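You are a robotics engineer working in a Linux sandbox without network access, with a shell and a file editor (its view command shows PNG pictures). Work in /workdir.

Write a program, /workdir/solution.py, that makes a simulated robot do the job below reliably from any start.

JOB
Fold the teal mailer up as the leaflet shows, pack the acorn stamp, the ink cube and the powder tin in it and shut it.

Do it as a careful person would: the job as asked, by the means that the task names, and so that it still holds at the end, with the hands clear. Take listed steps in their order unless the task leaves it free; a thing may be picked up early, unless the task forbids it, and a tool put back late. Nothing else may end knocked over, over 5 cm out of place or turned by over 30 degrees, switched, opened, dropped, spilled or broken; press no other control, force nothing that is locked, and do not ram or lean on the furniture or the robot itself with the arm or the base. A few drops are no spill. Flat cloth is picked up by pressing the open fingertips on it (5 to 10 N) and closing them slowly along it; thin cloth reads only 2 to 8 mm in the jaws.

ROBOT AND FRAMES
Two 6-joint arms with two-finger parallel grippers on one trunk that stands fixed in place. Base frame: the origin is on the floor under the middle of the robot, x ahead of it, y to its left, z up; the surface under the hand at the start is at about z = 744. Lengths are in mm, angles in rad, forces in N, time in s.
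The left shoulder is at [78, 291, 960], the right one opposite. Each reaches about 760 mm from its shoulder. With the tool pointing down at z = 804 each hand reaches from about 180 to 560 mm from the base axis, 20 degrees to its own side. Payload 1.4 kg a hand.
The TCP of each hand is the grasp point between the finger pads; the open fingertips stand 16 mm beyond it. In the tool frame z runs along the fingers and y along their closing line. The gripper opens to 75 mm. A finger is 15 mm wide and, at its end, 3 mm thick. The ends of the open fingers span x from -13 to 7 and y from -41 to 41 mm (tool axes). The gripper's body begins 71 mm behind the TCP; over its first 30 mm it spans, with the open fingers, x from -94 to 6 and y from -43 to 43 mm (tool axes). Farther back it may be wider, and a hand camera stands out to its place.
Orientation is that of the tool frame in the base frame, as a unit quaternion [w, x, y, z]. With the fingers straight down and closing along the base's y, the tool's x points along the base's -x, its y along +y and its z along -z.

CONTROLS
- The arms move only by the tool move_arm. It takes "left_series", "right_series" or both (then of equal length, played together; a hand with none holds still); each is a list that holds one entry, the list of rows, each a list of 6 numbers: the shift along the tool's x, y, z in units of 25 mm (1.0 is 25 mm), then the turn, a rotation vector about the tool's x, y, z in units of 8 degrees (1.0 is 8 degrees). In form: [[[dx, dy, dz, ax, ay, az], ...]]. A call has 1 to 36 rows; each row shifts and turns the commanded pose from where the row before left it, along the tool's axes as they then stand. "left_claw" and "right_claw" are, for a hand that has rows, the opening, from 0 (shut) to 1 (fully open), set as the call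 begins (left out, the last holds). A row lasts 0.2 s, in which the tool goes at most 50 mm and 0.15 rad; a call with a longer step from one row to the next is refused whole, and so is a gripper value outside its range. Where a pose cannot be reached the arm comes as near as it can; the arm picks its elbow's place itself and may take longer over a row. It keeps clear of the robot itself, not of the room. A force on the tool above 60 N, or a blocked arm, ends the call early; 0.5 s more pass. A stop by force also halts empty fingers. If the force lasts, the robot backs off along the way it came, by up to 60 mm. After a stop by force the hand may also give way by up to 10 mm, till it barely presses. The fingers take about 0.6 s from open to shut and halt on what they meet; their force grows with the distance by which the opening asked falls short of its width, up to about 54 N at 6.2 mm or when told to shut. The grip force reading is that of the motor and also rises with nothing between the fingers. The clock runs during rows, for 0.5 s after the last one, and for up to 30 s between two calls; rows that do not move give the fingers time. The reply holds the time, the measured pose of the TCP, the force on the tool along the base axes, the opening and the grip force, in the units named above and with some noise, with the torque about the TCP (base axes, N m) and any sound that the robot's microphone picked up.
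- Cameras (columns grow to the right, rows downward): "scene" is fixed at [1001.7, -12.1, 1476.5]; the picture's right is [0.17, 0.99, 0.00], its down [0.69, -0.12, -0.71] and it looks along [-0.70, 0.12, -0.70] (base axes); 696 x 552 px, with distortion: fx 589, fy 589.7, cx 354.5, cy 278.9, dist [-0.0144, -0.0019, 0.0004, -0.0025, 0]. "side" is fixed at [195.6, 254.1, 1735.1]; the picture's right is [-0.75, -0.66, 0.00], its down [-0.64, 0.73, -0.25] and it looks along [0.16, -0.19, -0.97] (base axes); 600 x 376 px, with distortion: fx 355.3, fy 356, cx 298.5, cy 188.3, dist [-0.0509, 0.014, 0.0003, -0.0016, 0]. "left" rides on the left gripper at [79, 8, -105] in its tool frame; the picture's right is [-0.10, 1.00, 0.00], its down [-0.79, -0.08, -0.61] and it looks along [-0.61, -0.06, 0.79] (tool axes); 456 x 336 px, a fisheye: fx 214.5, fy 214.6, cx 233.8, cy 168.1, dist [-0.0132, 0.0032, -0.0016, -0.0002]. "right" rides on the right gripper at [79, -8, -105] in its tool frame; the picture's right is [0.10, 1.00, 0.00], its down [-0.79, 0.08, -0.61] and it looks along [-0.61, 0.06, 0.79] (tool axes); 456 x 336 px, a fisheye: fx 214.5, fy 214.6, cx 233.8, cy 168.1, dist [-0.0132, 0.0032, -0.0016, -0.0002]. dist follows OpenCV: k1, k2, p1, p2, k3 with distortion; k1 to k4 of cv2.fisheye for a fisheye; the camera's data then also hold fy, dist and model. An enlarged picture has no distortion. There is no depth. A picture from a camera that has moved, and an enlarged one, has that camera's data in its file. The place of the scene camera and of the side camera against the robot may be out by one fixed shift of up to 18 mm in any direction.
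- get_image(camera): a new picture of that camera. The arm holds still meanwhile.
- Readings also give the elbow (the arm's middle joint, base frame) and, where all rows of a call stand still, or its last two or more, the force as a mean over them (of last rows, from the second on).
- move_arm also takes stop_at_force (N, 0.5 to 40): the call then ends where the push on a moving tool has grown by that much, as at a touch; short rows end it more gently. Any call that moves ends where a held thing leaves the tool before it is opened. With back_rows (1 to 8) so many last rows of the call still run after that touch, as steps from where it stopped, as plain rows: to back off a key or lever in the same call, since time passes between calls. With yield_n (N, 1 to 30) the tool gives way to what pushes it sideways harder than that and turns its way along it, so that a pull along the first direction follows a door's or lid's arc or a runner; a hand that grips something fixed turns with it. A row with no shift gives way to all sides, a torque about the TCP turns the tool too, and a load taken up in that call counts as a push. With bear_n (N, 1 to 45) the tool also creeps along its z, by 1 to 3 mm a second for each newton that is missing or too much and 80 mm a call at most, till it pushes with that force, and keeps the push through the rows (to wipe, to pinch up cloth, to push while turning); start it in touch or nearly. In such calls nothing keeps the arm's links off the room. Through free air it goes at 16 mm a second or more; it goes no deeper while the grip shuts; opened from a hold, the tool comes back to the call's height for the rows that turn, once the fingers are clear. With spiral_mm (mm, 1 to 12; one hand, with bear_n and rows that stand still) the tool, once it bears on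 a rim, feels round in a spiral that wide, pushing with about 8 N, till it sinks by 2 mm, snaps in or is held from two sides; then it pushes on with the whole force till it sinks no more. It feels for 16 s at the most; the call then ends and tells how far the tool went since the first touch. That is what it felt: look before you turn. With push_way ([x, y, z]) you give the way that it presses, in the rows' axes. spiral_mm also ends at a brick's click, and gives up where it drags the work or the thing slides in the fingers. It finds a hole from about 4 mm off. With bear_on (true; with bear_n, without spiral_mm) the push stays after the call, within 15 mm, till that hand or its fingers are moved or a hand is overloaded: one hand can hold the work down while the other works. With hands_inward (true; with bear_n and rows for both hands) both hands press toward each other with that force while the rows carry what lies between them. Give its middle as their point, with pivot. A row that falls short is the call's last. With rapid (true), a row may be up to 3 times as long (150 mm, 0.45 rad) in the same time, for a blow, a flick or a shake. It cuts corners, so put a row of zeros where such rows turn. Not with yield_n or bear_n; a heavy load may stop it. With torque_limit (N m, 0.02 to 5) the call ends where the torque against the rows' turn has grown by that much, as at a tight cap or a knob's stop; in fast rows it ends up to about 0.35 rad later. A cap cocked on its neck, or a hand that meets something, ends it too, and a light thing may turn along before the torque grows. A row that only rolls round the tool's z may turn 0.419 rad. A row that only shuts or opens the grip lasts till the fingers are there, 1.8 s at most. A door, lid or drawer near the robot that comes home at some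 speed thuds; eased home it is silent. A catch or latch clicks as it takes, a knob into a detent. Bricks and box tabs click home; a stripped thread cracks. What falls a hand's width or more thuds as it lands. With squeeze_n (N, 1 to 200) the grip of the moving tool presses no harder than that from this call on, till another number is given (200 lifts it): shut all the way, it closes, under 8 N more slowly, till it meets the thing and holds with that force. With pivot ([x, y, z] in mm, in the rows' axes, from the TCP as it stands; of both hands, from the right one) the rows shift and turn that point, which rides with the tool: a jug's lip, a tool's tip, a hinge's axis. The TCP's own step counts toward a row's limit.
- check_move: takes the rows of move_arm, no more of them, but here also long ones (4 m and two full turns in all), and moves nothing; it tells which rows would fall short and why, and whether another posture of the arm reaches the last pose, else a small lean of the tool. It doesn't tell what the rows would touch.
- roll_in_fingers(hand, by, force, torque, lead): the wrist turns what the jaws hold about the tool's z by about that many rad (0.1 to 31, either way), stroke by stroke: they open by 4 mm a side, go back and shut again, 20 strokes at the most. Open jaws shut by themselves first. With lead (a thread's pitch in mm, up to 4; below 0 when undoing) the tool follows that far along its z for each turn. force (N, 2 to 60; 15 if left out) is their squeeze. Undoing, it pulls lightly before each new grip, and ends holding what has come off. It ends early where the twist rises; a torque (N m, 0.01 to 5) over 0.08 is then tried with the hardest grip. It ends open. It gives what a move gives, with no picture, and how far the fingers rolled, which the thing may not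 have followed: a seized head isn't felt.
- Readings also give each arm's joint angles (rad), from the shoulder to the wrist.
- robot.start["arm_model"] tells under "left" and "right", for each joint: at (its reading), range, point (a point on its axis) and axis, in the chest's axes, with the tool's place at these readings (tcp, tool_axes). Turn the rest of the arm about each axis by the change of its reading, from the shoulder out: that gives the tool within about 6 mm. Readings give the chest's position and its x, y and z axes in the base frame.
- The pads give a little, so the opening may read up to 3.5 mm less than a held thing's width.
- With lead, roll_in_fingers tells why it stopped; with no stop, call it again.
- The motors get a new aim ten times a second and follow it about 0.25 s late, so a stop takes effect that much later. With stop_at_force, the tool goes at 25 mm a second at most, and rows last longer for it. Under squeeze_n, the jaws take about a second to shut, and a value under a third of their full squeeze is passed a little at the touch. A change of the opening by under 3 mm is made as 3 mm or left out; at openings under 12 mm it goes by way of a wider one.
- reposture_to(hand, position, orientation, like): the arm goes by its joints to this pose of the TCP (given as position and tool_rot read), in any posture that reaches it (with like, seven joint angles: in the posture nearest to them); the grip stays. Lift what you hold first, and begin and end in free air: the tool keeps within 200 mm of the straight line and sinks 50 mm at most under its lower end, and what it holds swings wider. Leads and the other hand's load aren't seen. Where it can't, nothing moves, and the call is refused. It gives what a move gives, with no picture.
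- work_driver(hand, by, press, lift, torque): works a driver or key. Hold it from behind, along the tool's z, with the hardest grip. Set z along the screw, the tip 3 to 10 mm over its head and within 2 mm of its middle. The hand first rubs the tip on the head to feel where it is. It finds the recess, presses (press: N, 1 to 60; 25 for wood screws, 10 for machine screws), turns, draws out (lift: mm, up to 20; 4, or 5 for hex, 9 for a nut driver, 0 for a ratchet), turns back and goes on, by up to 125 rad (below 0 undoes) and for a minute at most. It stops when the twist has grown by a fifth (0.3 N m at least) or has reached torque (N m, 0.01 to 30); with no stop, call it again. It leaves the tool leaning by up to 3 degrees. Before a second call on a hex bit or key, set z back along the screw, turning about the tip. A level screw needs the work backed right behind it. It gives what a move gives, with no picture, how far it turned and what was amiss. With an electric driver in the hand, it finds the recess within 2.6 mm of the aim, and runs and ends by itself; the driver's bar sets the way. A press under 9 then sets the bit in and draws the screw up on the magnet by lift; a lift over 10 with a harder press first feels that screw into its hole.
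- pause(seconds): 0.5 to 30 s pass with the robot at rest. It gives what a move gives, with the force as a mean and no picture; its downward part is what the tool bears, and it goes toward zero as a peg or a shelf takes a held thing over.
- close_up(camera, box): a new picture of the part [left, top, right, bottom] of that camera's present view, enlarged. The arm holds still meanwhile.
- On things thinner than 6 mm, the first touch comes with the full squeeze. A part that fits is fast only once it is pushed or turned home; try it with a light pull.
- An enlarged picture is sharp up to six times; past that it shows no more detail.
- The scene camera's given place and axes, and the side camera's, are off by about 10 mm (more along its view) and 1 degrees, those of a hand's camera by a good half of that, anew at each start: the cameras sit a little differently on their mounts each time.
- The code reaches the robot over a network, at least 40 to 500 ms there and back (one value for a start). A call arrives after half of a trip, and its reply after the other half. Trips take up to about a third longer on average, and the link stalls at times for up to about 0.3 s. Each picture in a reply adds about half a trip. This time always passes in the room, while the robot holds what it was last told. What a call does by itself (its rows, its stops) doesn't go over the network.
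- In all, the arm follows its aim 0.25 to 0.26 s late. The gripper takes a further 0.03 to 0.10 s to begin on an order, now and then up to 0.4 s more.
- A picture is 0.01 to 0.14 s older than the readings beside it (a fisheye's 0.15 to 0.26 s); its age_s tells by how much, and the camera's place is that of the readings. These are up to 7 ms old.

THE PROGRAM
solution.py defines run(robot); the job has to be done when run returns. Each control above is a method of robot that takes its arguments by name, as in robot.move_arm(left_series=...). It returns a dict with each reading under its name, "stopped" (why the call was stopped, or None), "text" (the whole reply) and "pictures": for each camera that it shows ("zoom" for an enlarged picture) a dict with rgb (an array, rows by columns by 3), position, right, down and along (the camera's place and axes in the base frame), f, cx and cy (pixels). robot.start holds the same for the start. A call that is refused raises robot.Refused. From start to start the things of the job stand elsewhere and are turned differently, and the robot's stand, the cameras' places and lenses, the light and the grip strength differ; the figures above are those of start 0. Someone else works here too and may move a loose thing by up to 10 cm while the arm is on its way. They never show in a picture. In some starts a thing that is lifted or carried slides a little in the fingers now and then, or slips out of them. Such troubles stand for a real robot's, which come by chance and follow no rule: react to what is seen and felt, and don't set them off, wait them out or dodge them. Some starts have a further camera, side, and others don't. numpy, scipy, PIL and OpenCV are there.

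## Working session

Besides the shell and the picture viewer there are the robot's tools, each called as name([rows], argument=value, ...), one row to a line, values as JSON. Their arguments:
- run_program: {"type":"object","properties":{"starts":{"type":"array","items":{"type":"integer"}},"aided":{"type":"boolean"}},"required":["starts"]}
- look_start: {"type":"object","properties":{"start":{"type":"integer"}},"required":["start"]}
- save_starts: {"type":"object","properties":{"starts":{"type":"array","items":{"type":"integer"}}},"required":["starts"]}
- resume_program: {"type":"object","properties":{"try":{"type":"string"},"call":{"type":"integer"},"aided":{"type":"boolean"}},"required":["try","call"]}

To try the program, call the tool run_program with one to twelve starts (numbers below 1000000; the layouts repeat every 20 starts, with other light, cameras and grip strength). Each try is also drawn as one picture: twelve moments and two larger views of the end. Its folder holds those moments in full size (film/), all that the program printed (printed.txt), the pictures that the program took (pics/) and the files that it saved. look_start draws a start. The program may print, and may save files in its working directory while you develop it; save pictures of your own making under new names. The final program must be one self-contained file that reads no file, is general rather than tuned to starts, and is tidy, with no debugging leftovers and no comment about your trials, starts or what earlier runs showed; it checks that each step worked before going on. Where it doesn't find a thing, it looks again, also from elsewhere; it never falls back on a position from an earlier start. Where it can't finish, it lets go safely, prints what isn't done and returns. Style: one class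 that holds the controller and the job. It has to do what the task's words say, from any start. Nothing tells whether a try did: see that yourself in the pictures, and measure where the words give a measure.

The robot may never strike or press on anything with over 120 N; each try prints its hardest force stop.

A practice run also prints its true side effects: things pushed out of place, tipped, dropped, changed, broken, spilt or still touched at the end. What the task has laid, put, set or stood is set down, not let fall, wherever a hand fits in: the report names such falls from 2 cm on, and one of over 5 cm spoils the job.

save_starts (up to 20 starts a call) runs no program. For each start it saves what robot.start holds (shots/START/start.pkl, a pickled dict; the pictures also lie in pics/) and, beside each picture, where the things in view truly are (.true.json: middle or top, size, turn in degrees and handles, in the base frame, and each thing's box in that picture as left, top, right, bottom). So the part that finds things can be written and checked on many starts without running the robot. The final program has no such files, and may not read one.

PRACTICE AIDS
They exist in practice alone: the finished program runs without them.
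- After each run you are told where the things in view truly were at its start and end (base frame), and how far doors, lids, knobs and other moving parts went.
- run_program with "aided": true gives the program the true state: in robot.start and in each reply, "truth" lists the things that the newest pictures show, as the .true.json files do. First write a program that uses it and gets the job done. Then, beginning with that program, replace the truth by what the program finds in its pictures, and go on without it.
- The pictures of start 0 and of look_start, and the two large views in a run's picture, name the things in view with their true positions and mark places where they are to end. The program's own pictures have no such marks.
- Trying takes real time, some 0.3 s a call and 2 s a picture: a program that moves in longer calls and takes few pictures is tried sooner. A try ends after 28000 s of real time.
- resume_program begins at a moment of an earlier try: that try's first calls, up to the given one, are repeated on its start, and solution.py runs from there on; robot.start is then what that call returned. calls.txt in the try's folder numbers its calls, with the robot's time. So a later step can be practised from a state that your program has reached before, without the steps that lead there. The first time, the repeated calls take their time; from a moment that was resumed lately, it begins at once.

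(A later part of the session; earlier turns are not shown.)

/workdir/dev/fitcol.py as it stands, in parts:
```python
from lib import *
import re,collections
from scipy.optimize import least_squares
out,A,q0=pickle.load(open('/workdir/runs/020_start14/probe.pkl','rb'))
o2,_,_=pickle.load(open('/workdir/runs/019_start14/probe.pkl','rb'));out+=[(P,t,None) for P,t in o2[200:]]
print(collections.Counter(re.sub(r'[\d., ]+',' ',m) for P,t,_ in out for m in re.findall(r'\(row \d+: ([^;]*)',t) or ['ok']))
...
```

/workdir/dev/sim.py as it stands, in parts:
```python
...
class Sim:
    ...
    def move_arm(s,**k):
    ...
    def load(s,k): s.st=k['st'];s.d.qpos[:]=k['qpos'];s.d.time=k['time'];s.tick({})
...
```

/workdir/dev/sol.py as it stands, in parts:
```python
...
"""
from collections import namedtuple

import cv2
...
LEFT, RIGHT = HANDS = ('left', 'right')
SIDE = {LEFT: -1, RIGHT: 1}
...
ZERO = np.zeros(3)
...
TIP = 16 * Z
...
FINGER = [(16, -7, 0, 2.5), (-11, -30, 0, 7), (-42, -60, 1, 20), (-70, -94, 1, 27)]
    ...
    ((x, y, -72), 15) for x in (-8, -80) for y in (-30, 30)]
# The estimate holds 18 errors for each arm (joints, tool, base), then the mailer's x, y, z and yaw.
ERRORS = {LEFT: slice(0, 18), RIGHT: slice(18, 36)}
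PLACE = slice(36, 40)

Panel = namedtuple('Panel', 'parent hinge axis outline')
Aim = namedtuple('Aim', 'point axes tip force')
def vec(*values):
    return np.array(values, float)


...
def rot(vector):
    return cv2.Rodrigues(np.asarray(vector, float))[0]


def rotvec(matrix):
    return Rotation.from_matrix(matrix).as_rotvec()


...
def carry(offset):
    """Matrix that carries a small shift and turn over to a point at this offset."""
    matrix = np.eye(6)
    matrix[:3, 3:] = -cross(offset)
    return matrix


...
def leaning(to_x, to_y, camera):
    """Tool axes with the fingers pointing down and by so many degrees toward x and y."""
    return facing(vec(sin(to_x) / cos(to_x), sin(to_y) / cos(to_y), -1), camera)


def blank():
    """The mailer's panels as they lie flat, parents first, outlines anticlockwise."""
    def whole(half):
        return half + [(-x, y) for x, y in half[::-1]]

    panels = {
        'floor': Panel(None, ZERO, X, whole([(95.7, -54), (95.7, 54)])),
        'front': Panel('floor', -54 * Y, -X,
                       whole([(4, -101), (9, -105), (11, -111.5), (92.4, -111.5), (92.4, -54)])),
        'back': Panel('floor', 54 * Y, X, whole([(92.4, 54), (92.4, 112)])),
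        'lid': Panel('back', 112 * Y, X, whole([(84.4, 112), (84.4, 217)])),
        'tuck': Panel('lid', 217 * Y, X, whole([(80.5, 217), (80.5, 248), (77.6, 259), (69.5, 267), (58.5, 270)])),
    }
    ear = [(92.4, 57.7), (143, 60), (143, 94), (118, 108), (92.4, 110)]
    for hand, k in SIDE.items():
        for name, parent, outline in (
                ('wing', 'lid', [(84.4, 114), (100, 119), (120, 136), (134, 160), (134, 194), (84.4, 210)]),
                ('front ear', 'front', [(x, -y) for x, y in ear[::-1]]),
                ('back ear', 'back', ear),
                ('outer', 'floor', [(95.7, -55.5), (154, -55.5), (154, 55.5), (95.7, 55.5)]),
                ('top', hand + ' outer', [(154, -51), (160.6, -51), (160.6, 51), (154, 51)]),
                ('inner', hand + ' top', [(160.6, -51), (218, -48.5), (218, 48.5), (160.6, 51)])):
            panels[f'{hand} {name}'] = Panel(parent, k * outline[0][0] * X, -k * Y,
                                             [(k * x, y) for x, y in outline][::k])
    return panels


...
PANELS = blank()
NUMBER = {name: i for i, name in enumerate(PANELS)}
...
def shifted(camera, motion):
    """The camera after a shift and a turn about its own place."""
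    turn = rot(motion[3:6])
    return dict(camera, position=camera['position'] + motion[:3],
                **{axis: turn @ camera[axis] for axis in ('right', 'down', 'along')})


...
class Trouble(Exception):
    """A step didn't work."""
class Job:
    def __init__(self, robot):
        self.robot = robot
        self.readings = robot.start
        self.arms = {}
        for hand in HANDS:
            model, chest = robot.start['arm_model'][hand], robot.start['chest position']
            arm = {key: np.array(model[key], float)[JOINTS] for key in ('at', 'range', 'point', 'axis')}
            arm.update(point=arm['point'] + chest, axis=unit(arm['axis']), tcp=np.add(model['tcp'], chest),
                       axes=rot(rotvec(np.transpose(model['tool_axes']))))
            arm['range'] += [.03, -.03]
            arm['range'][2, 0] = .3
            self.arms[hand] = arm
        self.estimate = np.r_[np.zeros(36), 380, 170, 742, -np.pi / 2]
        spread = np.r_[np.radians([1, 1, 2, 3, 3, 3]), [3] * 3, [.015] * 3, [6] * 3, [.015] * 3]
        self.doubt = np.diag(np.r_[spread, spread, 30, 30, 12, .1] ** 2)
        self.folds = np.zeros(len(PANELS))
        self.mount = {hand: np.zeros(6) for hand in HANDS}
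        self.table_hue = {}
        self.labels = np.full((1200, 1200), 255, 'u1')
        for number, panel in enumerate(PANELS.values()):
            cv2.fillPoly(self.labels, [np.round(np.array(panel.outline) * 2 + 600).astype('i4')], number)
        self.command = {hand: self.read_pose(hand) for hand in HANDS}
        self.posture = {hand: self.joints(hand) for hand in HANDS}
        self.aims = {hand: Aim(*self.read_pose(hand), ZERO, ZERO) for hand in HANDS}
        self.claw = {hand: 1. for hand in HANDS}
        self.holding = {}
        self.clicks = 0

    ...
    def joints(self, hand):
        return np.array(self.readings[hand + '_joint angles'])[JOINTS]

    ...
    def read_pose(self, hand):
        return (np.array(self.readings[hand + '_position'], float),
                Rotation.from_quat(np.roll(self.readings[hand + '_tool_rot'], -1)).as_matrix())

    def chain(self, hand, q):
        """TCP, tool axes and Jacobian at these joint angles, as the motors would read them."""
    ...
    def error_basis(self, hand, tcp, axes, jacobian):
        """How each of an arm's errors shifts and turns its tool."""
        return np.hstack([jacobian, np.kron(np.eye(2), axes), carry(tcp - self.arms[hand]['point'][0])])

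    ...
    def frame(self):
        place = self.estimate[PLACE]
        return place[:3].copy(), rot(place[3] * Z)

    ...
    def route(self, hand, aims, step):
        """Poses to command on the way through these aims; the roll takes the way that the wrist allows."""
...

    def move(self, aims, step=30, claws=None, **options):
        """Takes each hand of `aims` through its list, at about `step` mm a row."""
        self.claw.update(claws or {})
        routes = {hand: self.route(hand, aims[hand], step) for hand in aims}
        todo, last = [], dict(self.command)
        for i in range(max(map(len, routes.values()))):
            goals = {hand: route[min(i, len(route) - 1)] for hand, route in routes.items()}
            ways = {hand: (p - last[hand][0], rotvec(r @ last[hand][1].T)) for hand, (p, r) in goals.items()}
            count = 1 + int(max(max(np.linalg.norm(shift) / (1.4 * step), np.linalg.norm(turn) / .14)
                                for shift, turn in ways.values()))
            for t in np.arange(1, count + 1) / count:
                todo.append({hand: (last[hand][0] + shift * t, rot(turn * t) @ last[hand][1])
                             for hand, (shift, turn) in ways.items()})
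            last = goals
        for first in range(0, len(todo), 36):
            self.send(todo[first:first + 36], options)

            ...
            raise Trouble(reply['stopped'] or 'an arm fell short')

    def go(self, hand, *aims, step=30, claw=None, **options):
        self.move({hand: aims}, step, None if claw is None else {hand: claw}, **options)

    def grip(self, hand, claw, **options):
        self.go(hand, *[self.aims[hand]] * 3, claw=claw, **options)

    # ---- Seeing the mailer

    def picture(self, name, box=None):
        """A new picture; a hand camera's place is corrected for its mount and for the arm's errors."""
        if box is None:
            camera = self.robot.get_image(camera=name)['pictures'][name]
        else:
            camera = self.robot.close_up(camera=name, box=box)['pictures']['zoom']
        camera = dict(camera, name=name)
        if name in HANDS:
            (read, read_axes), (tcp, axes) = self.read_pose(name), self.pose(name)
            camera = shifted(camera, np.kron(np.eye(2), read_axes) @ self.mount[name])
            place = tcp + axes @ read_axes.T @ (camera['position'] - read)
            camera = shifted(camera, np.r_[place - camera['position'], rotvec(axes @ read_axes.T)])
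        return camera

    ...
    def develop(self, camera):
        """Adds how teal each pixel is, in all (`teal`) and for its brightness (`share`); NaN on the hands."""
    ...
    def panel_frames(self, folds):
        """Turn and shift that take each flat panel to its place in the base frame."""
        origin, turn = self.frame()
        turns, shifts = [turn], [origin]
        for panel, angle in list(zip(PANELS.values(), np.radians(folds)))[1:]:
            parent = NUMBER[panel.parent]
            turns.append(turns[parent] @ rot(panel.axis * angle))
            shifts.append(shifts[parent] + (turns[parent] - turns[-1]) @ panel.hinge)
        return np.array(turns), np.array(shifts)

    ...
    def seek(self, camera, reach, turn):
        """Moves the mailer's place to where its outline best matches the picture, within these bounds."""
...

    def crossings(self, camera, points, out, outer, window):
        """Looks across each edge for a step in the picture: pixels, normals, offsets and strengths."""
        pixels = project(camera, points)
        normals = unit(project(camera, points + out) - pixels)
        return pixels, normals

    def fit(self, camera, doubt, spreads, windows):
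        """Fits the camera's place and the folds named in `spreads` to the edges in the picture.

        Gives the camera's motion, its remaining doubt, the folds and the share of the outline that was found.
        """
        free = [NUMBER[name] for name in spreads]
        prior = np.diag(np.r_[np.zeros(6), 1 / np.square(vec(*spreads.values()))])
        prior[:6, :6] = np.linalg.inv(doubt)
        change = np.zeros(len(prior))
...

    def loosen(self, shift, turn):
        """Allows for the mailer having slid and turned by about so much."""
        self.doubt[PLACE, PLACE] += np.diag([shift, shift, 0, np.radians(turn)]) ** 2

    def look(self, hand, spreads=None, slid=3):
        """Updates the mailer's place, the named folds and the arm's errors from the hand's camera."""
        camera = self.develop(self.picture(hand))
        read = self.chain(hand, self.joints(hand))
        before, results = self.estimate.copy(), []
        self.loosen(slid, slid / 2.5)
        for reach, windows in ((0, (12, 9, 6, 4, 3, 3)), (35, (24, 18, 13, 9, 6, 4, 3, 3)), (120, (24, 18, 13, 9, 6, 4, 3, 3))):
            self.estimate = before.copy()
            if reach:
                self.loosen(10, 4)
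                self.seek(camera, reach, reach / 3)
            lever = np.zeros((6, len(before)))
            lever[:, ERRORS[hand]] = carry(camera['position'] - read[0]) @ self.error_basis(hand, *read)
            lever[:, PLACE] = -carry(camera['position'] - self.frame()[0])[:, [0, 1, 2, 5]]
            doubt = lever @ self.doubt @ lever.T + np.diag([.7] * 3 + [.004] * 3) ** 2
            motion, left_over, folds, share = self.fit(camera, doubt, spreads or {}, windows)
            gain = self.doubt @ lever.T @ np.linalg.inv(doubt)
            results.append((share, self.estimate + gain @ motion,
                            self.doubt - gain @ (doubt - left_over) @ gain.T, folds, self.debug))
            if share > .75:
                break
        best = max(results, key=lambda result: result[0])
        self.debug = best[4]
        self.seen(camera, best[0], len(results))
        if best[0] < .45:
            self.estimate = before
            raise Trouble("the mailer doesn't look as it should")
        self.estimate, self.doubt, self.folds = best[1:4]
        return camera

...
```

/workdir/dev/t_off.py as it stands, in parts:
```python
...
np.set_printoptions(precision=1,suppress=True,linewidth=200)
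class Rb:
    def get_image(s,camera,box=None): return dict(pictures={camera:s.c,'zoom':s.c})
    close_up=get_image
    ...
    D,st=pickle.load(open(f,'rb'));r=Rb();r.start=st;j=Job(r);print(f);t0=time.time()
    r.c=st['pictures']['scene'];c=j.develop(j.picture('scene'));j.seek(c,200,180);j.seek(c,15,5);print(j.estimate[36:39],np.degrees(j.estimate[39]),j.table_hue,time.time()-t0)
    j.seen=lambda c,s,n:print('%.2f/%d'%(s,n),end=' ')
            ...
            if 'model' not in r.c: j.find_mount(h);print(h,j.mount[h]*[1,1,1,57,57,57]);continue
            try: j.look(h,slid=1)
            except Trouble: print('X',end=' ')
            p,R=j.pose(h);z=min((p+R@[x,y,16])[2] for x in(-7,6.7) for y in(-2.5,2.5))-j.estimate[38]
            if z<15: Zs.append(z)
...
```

```bash
cd /workdir && grep -rh "STOP" runs/04*/printed.txt runs/05*/out.txt 2>/dev/null | sort | uniq -c | sort -rn | head -5; grep -n "def truepose" -A12 dev/a_cal.py; cat dev/mont.py; python - <<'E'
import pickle,glob
for f in sorted(glob.glob('/workdir/runs/04[6-9]*/log.pkl')):
    import sys;sys.path.insert(0,'/workdir/dev')
    L,_=pickle.load(open(f,'rb'))
    for l in L:
        if l[1]['stopped']: print(repr(l[1]['stopped']))
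E
cat shots/14/pics/*scene.true.json | head -c 1500
```

```text
      1   STOP stopped in row 3 (right hand): the held thing left the tool; the commanded pose is now the
      1   STOP stopped in row 2 (right hand): the held thing left the tool; the commanded pose is now the
      1   STOP stopped in row 2 (left hand): the force on the tool passed i
      1   STOP stopped in row 1 (right hand): the held thing left the tool;
      1   STOP stopped in row 1 (left hand): the force on the tool passed its limit at 64 N (the readings
5:def truepose(tr):
6-    T={t['name'].replace('teal mailer','').strip():t for t in tr};n=[k for k in CEN if k in T]
7-    A=np.array([CEN[k] for k in n])@[1,1j];B=np.array([T[k]['centre'][:2] for k in n])@[1,1j]
8-    a=np.angle(((B-B.mean())*np.conj(A-A.mean())).sum());c=B.mean()-A.mean()*np.exp(1j*a)
9-    return V(c.real,c.imag,T[n[0]]['centre'][2]),rotv([0,0,a])
10-def grip_mask(c,p,R,gap):
11-    m=np.zeros(c['rgb'].shape[:2],'u1')
12-    for k in -1,1:
13-        lv=[(18,-8,-2,5),(-11,-32,-2,10),(-42,-62,-1,23),(-70,-94,-40,50)]
14-        for i in range(3):
15-            P=np.array([(x,k*(y+gap/2),l[0]) for l in lv[i:i+2] for x in(l[1],9) for y in l[2:]])
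16-            cv2.fillConvexPoly(m,cv2.convexHull(project(c,p+P@R.T).astype('i4')),1)
17-    return cv2.dilate(m,np.ones((13,13),'u1'))
import sys,glob,cv2,numpy as np,os
# usage: mont.py [run|-] [pattern] [cols] [width] [gamma]
a=sys.argv[1:]+[None]*5
run=sorted(glob.glob('/workdir/runs/*'),key=lambda x:int(os.path.basename(x).split('_')[0]))[-1] if a[0] in(None,'-') else glob.glob(f'/workdir/runs/{a[0]}_*')[0]
fs=sorted(f for p in (a[1] or 's*').split(',') for f in glob.glob(f'{run}/{p}.png'));cols=int(a[2] or 3);W=int(a[3] or 520);g=float(a[4] or .75)
ims=[]
for f in fs:
    im=cv2.imread(f);k=min(W/im.shape[1],W*.78/im.shape[0]);im=cv2.resize(im,None,fx=k,fy=k,interpolation=cv2.INTER_AREA if k<1 else cv2.INTER_CUBIC)
    im=(255*(im/255)**g).astype('u1');o=np.zeros((int(W*.78)+1,W+1,3),'u1');o[:im.shape[0],:im.shape[1]]=im
    cv2.putText(o,os.path.basename(f)[:-4],(3,14),0,.5,(0,0,255),2);ims.append(o)
cols=min(cols,len(ims))
while len(ims)%cols: ims.append(0*ims[0])
cv2.imwrite('/workdir/v/a.png',np.vstack([np.hstack(ims[i:i+cols]) for i in range(0,len(ims),cols)]));print(run,len(fs))
'stopped in row 3 (right hand): the held thing left the tool; the commanded pose is now the measured one'
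{"time_s": 0.0, "things": [{"name": "teal mailer", "centre": [374.0, 121.0, 737.0], "size": [191.0, 108.0, 3.0], "yaw": -84.0, "tilt": 0, "foot_top_z": [735.0, 738.0], "box": [272, 204, 374, 302]}, {"name": "acorn stamp", "centre": [485.0, -214.0, 753.0], "size": [50.0, 38.0, 20.0], "yaw": 34.0, "tilt": 0, "foot_top_z": [743.0, 763.0], "box": [435, 378, 479, 422]}, {"name": "teal mailer inside", "top": [378.0, 121.0, 738.0], "size": [147.0, 81.0], "yaw": -84.0}, {"name": "ink cube", "centre": [522.0, -275.0, 751.0], "size": [36.0, 36.0, 17.0], "yaw": 20.0, "tilt": 0, "foot_top_z": [743.0, 760.0], "box": [479, 414, 519, 453]}, {"name": "powder tin", "centre": [549.0, -341.0, 752.0], "size": [43.0, 43.0, 18.0], "yaw": 38.0, "tilt": 0, "foot_top_z": [743.0, 760.0], "box": [521, 455, 556, 491]}, {"name": "teal mailer front wall", "centre": [292.0, 112.0, 737.0], "moves": "turns", "axis": [-0.1, 0.99, 0.0], "pivot": [320.0, 115.0, 737.0], "now": 0.0, "shut_open": [90.0, 0.0], "box": [240, 220, 308, 311]}, {"name": "teal mailer right front ear", "centre": [305.0, -3.0, 737.0], "handles": [[311.0, -21.0, 737.0]], "moves": "turns", "axis": [-0.99, -0.1, 0.0], "pivot": [300.0, 20.0, 737.0], "now": -0.0, "shut_open": [90.0, 0.0], "box": [274, 300, 316, 333]}, {"name": "teal mailer right outer wall", "centre": [387.0, -3.0, 737.0], "moves": "turns", "axis": [-0.99, -0.1, 0.0], "pivot": [384.0, 26.0, 737.0], "now": -0.0, "shut_open": [90.0, 0.0], "box": [309, 282, 389, 331]}, {"name": "t
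```

```bash
cd /workdir/dev && python - <<'E'
s=open('sol.py').read()
def rep(a,b,n=1):
    global s
    assert s.count(a)>=1,a
    s=s.replace(a,b) if n==0 else s.replace(a,b,n)
rep("from collections import namedtuple\n","import re\nfrom collections import namedtuple\nfrom functools import partial\n")
rep('''# The estimate holds 18 errors for each arm (joints, tool, base), then the mailer's x, y, z and yaw.
ERRORS = {LEFT: slice(0, 18), RIGHT: slice(18, 36)}
PLACE = slice(36, 40)''','''# The estimate holds 18 errors for each arm (joints, tool, base), 6 for the scene camera,
# and the mailer's x, y, z and yaw.
ERRORS = {LEFT: slice(0, 18), RIGHT: slice(18, 36), 'scene': slice(36, 42)}
PLACE = slice(42, 46)''')
rep("'floor': Panel(None, ZERO, X,","'floor': Panel(None, 54 * Y, -X,")
rep("'back': Panel('floor', 54 * Y, X,","'back': Panel(None, 54 * Y, X,")
rep('''        turns, shifts = [turn], [origin]
        for panel, angle in list(zip(PANELS.values(), np.radians(folds)))[1:]:
            parent = NUMBER[panel.parent]
            turns.append(turns[parent] @ rot(panel.axis * angle))
            shifts.append(shifts[parent] + (turns[parent] - turns[-1]) @ panel.hinge)
        return np.array(turns), np.array(shifts)''','''        turns, shifts = {None: turn}, {None: origin}
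        for (name, panel), angle in zip(PANELS.items(), np.radians(folds)):
            turns[name] = turns[panel.parent] @ rot(panel.axis * angle)
            shifts[name] = shifts[panel.parent] + (turns[panel.parent] - turns[name]) @ panel.hinge
        return np.array([turns[name] for name in PANELS]), np.array([shifts[name] for name in PANELS])''')
rep("np.r_[np.zeros(36), 380,","np.r_[np.zeros(42), 380,")
rep("np.r_[spread, spread, 30, 30, 12, .1]","np.r_[spread, spread, [18] * 3, [.02] * 3, 30, 30, 12, .1]")
rep("        self.holding = {}\n","")
a=s.index("    def move(self");b=s.index("    # ---- Seeing the mailer")
s=s[:a]+'''    def spread_out(self, goals, step):
        """Puts poses between these, so that no row is too long."""
        poses, last = [], self.command
        for goal in goals:
            ways = {hand: (p - last[hand][0], rotvec(r @ last[hand][1].T)) for hand, (p, r) in goal.items()}
            count = 1 + int(max(max(np.linalg.norm(shift) / (1.4 * step), np.linalg.norm(turn) / .14)
                                for shift, turn in ways.values()))
            for t in np.arange(1, count + 1) / count:
                poses.append({hand: (last[hand][0] + shift * t, rot(turn * t) @ last[hand][1])
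                              for hand, (shift, turn) in ways.items()})
            last = goal
        return poses

    def send(self, poses, options):
        arguments = dict(options)
        for hand in poses[0]:
            rows = []
            for pose in poses:
                (p, r), (p1, r1) = self.command[hand], pose[hand]
                rows.append(np.r_[(p1 - p) @ r / 25, np.degrees(rotvec(r.T @ r1)) / 8].tolist())
                self.command[hand] = pose[hand]
            arguments.update({hand + '_series': [rows], hand + '_claw': float(self.claw[hand])})
        self.readings = self.robot.move_arm(**arguments)
        self.clicks += ''.join(re.findall('heard:.*', self.readings['text'])).count('click')
        return self.readings['stopped'] or ('an arm fell short' if 'out of reach' in self.readings['text'] else None)

    def move(self, aims, step=30, claws=None, **options):
        """Takes each hand of `aims` through its list, at about `step` mm a row."""
        self.claw.update(claws or {})
        routes = {hand: self.route(hand, aims[hand], step) for hand in aims}
        todo = self.spread_out([{hand: route[min(i, len(route) - 1)] for hand, route in routes.items()}
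                                for i in range(max(map(len, routes.values())))], step)
        while todo:
            stop = self.send(todo[:36], options)
            if not stop:
                del todo[:36]
                continue
            kept, self.command = self.command, {hand: self.read_pose(hand) for hand in HANDS}
            if 'held thing' not in stop:
                raise Trouble(stop)
            row = int(re.search(r'\\d+|$', stop).group() or 1)
            todo, options = self.spread_out([{**kept, **goal} for goal in todo[row - 1:]], step), {}

    def go(self, hand, *aims, step=30, claw=None, **options):
        self.move({hand: aims}, step, None if claw is None else {hand: claw}, **options)

    def to(self, hand, axes, *points, tip=TIP, **options):
        self.go(hand, *[self.aim(point, axes, tip=tip) for point in points], **options)

    def shift(self, hand, *shifts, **options):
        """Stops pushing and goes to these offsets from the last aim."""
        aim, turn = self.aims[hand], self.frame()[1]
        self.go(hand, *[aim._replace(point=aim.point + turn @ shift, force=ZERO) for shift in shifts], **options)

    def grip(self, hand, claw, **options):
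        self.go(hand, *[self.aims[hand]] * 3, claw=claw, **options)

    def park(self, *hands):
        self.move({hand: [Aim(vec(300, 50 - 350 * SIDE[hand], 934), leaning(0, 0, -X), TIP, ZERO)] for hand in hands})

'''+s[b:]
rep('''            camera = shifted(camera, np.r_[place - camera['position'], rotvec(axes @ read_axes.T)])
        return camera''','''            return shifted(camera, np.r_[place - camera['position'], rotvec(axes @ read_axes.T)])
        return shifted(camera, self.estimate[ERRORS[name]])''')
rep('''"""A new picture; a hand camera's place is corrected for its mount and for the arm's errors."""''','''"""A new picture, with the camera's place corrected for the errors found so far."""''')
a=s.index("    def crossings(");b=s.index("    def fit(")
s=s[:a]+s[b:]
a=s.index("    def look(")
s=s[:a]+'''    def look(self, name, spreads=None, slid=2, search=False):
        """Updates the mailer's place, the named folds and the camera's errors; says whether the picture fitted."""
        camera = self.develop(self.picture(name))
        before, results = (self.estimate, self.doubt), []
        for reach in (0, 35, 120) if search else (0,):
            self.estimate, self.doubt = before[0].copy(), before[1].copy()
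            self.loosen(slid + reach / 3)
            if reach:
                self.seek(camera, reach, reach / 3)
            lever = np.zeros((6, len(self.estimate)))
            lever[:, PLACE] = -carry(camera['position'] - self.frame()[0])[:, [0, 1, 2, 5]]
            lever[:, ERRORS[name]] = self.camera_basis(camera)
            doubt = lever @ self.doubt @ lever.T + np.diag([.7] * 3 + [.004] * 3) ** 2
            windows = (24, 18, 13, 9, 6, 4, 3, 3)[0 if search else 2:]
            motion, left_over, folds, share = self.fit(camera, doubt, spreads or {}, windows)
            gain = self.doubt @ lever.T @ np.linalg.inv(doubt)
            results.append((share, self.estimate + gain @ motion,
                            self.doubt - gain @ (doubt - left_over) @ gain.T, folds))
            if share > .75:
                break
        best = max(results, key=lambda result: result[0])
        self.estimate, self.doubt, self.folds = best[1:] if best[0] > .5 else (*before, self.folds)
        return best[0] > .5
'''
rep('''    def loosen(self, shift, turn):
        """Allows for the mailer having slid and turned by about so much."""
        self.doubt[PLACE, PLACE] += np.diag([shift, shift, 0, np.radians(turn)]) ** 2
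''','''    def loosen(self, shift):
        """Allows for the mailer having slid by about so much."""
        self.doubt[PLACE, PLACE] += np.diag([shift, shift, 0, shift / 150]) ** 2

    def camera_basis(self, camera):
        """How each of its errors shifts and turns a camera."""
        hand = camera['name']
        if hand not in HANDS:
            return np.eye(6)
        read = self.chain(hand, self.joints(hand))
        return carry(camera['position'] - read[0]) @ self.error_basis(hand, *read)
''')
open('sol.py','w').write(s)
t=open('t_off.py').read()
t=t.replace("j.estimate[36:39],np.degrees(j.estimate[39])","j.estimate[PLACE]").replace("j.estimate[38]","j.estimate[44]").replace("try: j.look(h,slid=1)\n            except Trouble: print('X',end=' ')","if not j.look(h,slid=1,search=True): print('X',end=' ')")
t=t.replace("class Rb","import sys,sol\nif sys.argv[1:]: sol.FINGER[:2]=eval(sys.argv[1])\nclass Rb")
open('t_off.py','w').write(t)
E
for a in "[(16,-7,0,2.5),(-11,-30,0,7)]" "[(15.3,-7,.3,3.3),(-11,-30,.3,7.5)]"; do python t_off.py "$a" | grep -v runs/; done
```

```text
[360.   77.5 742.   -1.4] {'scene': np.float32(0.9776673)} 0.841423749923706
left [10.6 -3.  -5.5 -0.3  0.1  0.5]

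   [-4.5 -4.4  1.8] touch [4.5 4.6 3.9 4.2 2.6 3.1] tool [-0.8  0.7 -3.8]
right [-8.7 -4.9  4.2 -0.1 -0.1  0.4]

   [-2.8 -0.2  1.3] touch [3.4 0.3 3.3 3.  3.3 3.4] tool [-0.3  1.9 -2.7]
2.962883710861206
[387.5 157.5 742.   -1.4] {'scene': np.float32(1.0847044)} 0.511500358581543
left [ 3.6 -4.3  3.1 -0.4  0.1  0.8]

   [ 3.1 -4.  -1. ] touch [3.5 0.7 3.2 3.4 2.8 2.9] tool [-1.   0.9 -2.4]
right [  7.1   5.7 -11.    0.2   0.   -0.5]

   [-5.6 -1.8 -2.2] touch [4.5 0.1 2.6 3.4 3.2 3.3] tool [-1.5  0.5 -2.5]
2.73927640914917
[387.5 125.  742.   -1.5] {'scene': np.float32(0.9776243)} 0.5687861442565918
left [ 5.9 -2.3  2.7 -0.3  0.1  0.5]

   [-3.1 -0.7  2.1] touch [4.  4.7 3.4 4.3 3.1 3.5] tool [-0.9  0.3 -3.5]
right [ 1.3 -3.3  2.5  0.2  0.  -0.2]

   [-2.9  1.3  1.5] touch [3.9 3.8 2.5 2.5 2.9 3.1] tool [-0.2  1.  -2.7]
2.768378973007202
[360.   77.5 742.   -1.4] {'scene': np.float32(0.97770953)} 0.8350653648376465
left [12.  -2.9 -7.2 -0.2  0.1  0.5]

   [-4.6 -4.1  1.9] touch [4.  2.9 2.7 3.6 1.7 1.9] tool [-2.2  0.7 -2.3]
right [-7.7 -5.1  2.4 -0.1 -0.1  0.3]

   [-3.1 -0.1  1.5] touch [ 2.5 -1.6  2.1  2.2  2.5  2.2] tool [-1.3  2.  -1.1]
3.0591623783111572
[387.5 157.5 742.   -1.4] {'scene': np.float32(1.0847044)} 0.5298454761505127
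left [ 4.7 -4.3  1.5 -0.4  0.1  0.7]

   [ 3.  -3.7 -1.1] touch [ 2.8 -0.9  2.2  2.8  2.1  1.9] tool [-2.1  0.7 -1. ]
right [  8.6   5.6 -13.2   0.3   0.   -0.6]

   [-5.4 -1.8 -2. ] touch [ 3.5 -2.1  0.9  2.5  1.8  1.5] tool [-2.9  0.2 -0.6]
2.7735824584960938
[387.5 125.  742.   -1.5] {'scene': np.float32(0.9776184)} 0.5134248733520508
left [ 7.1 -2.2  1.  -0.3  0.1  0.5]

   [-3.1 -0.6  2.3] touch [3.3 3.  2.2 3.6 2.2 2.3] tool [-2.   0.2 -2. ]
right [ 2.4 -3.5  0.9  0.1  0.  -0.1]

   [-3.1  1.2  1.7] touch [3.2 2.1 1.4 1.9 2.1 2. ] tool [-1.2  1.1 -1.4]
2.638319969177246
```

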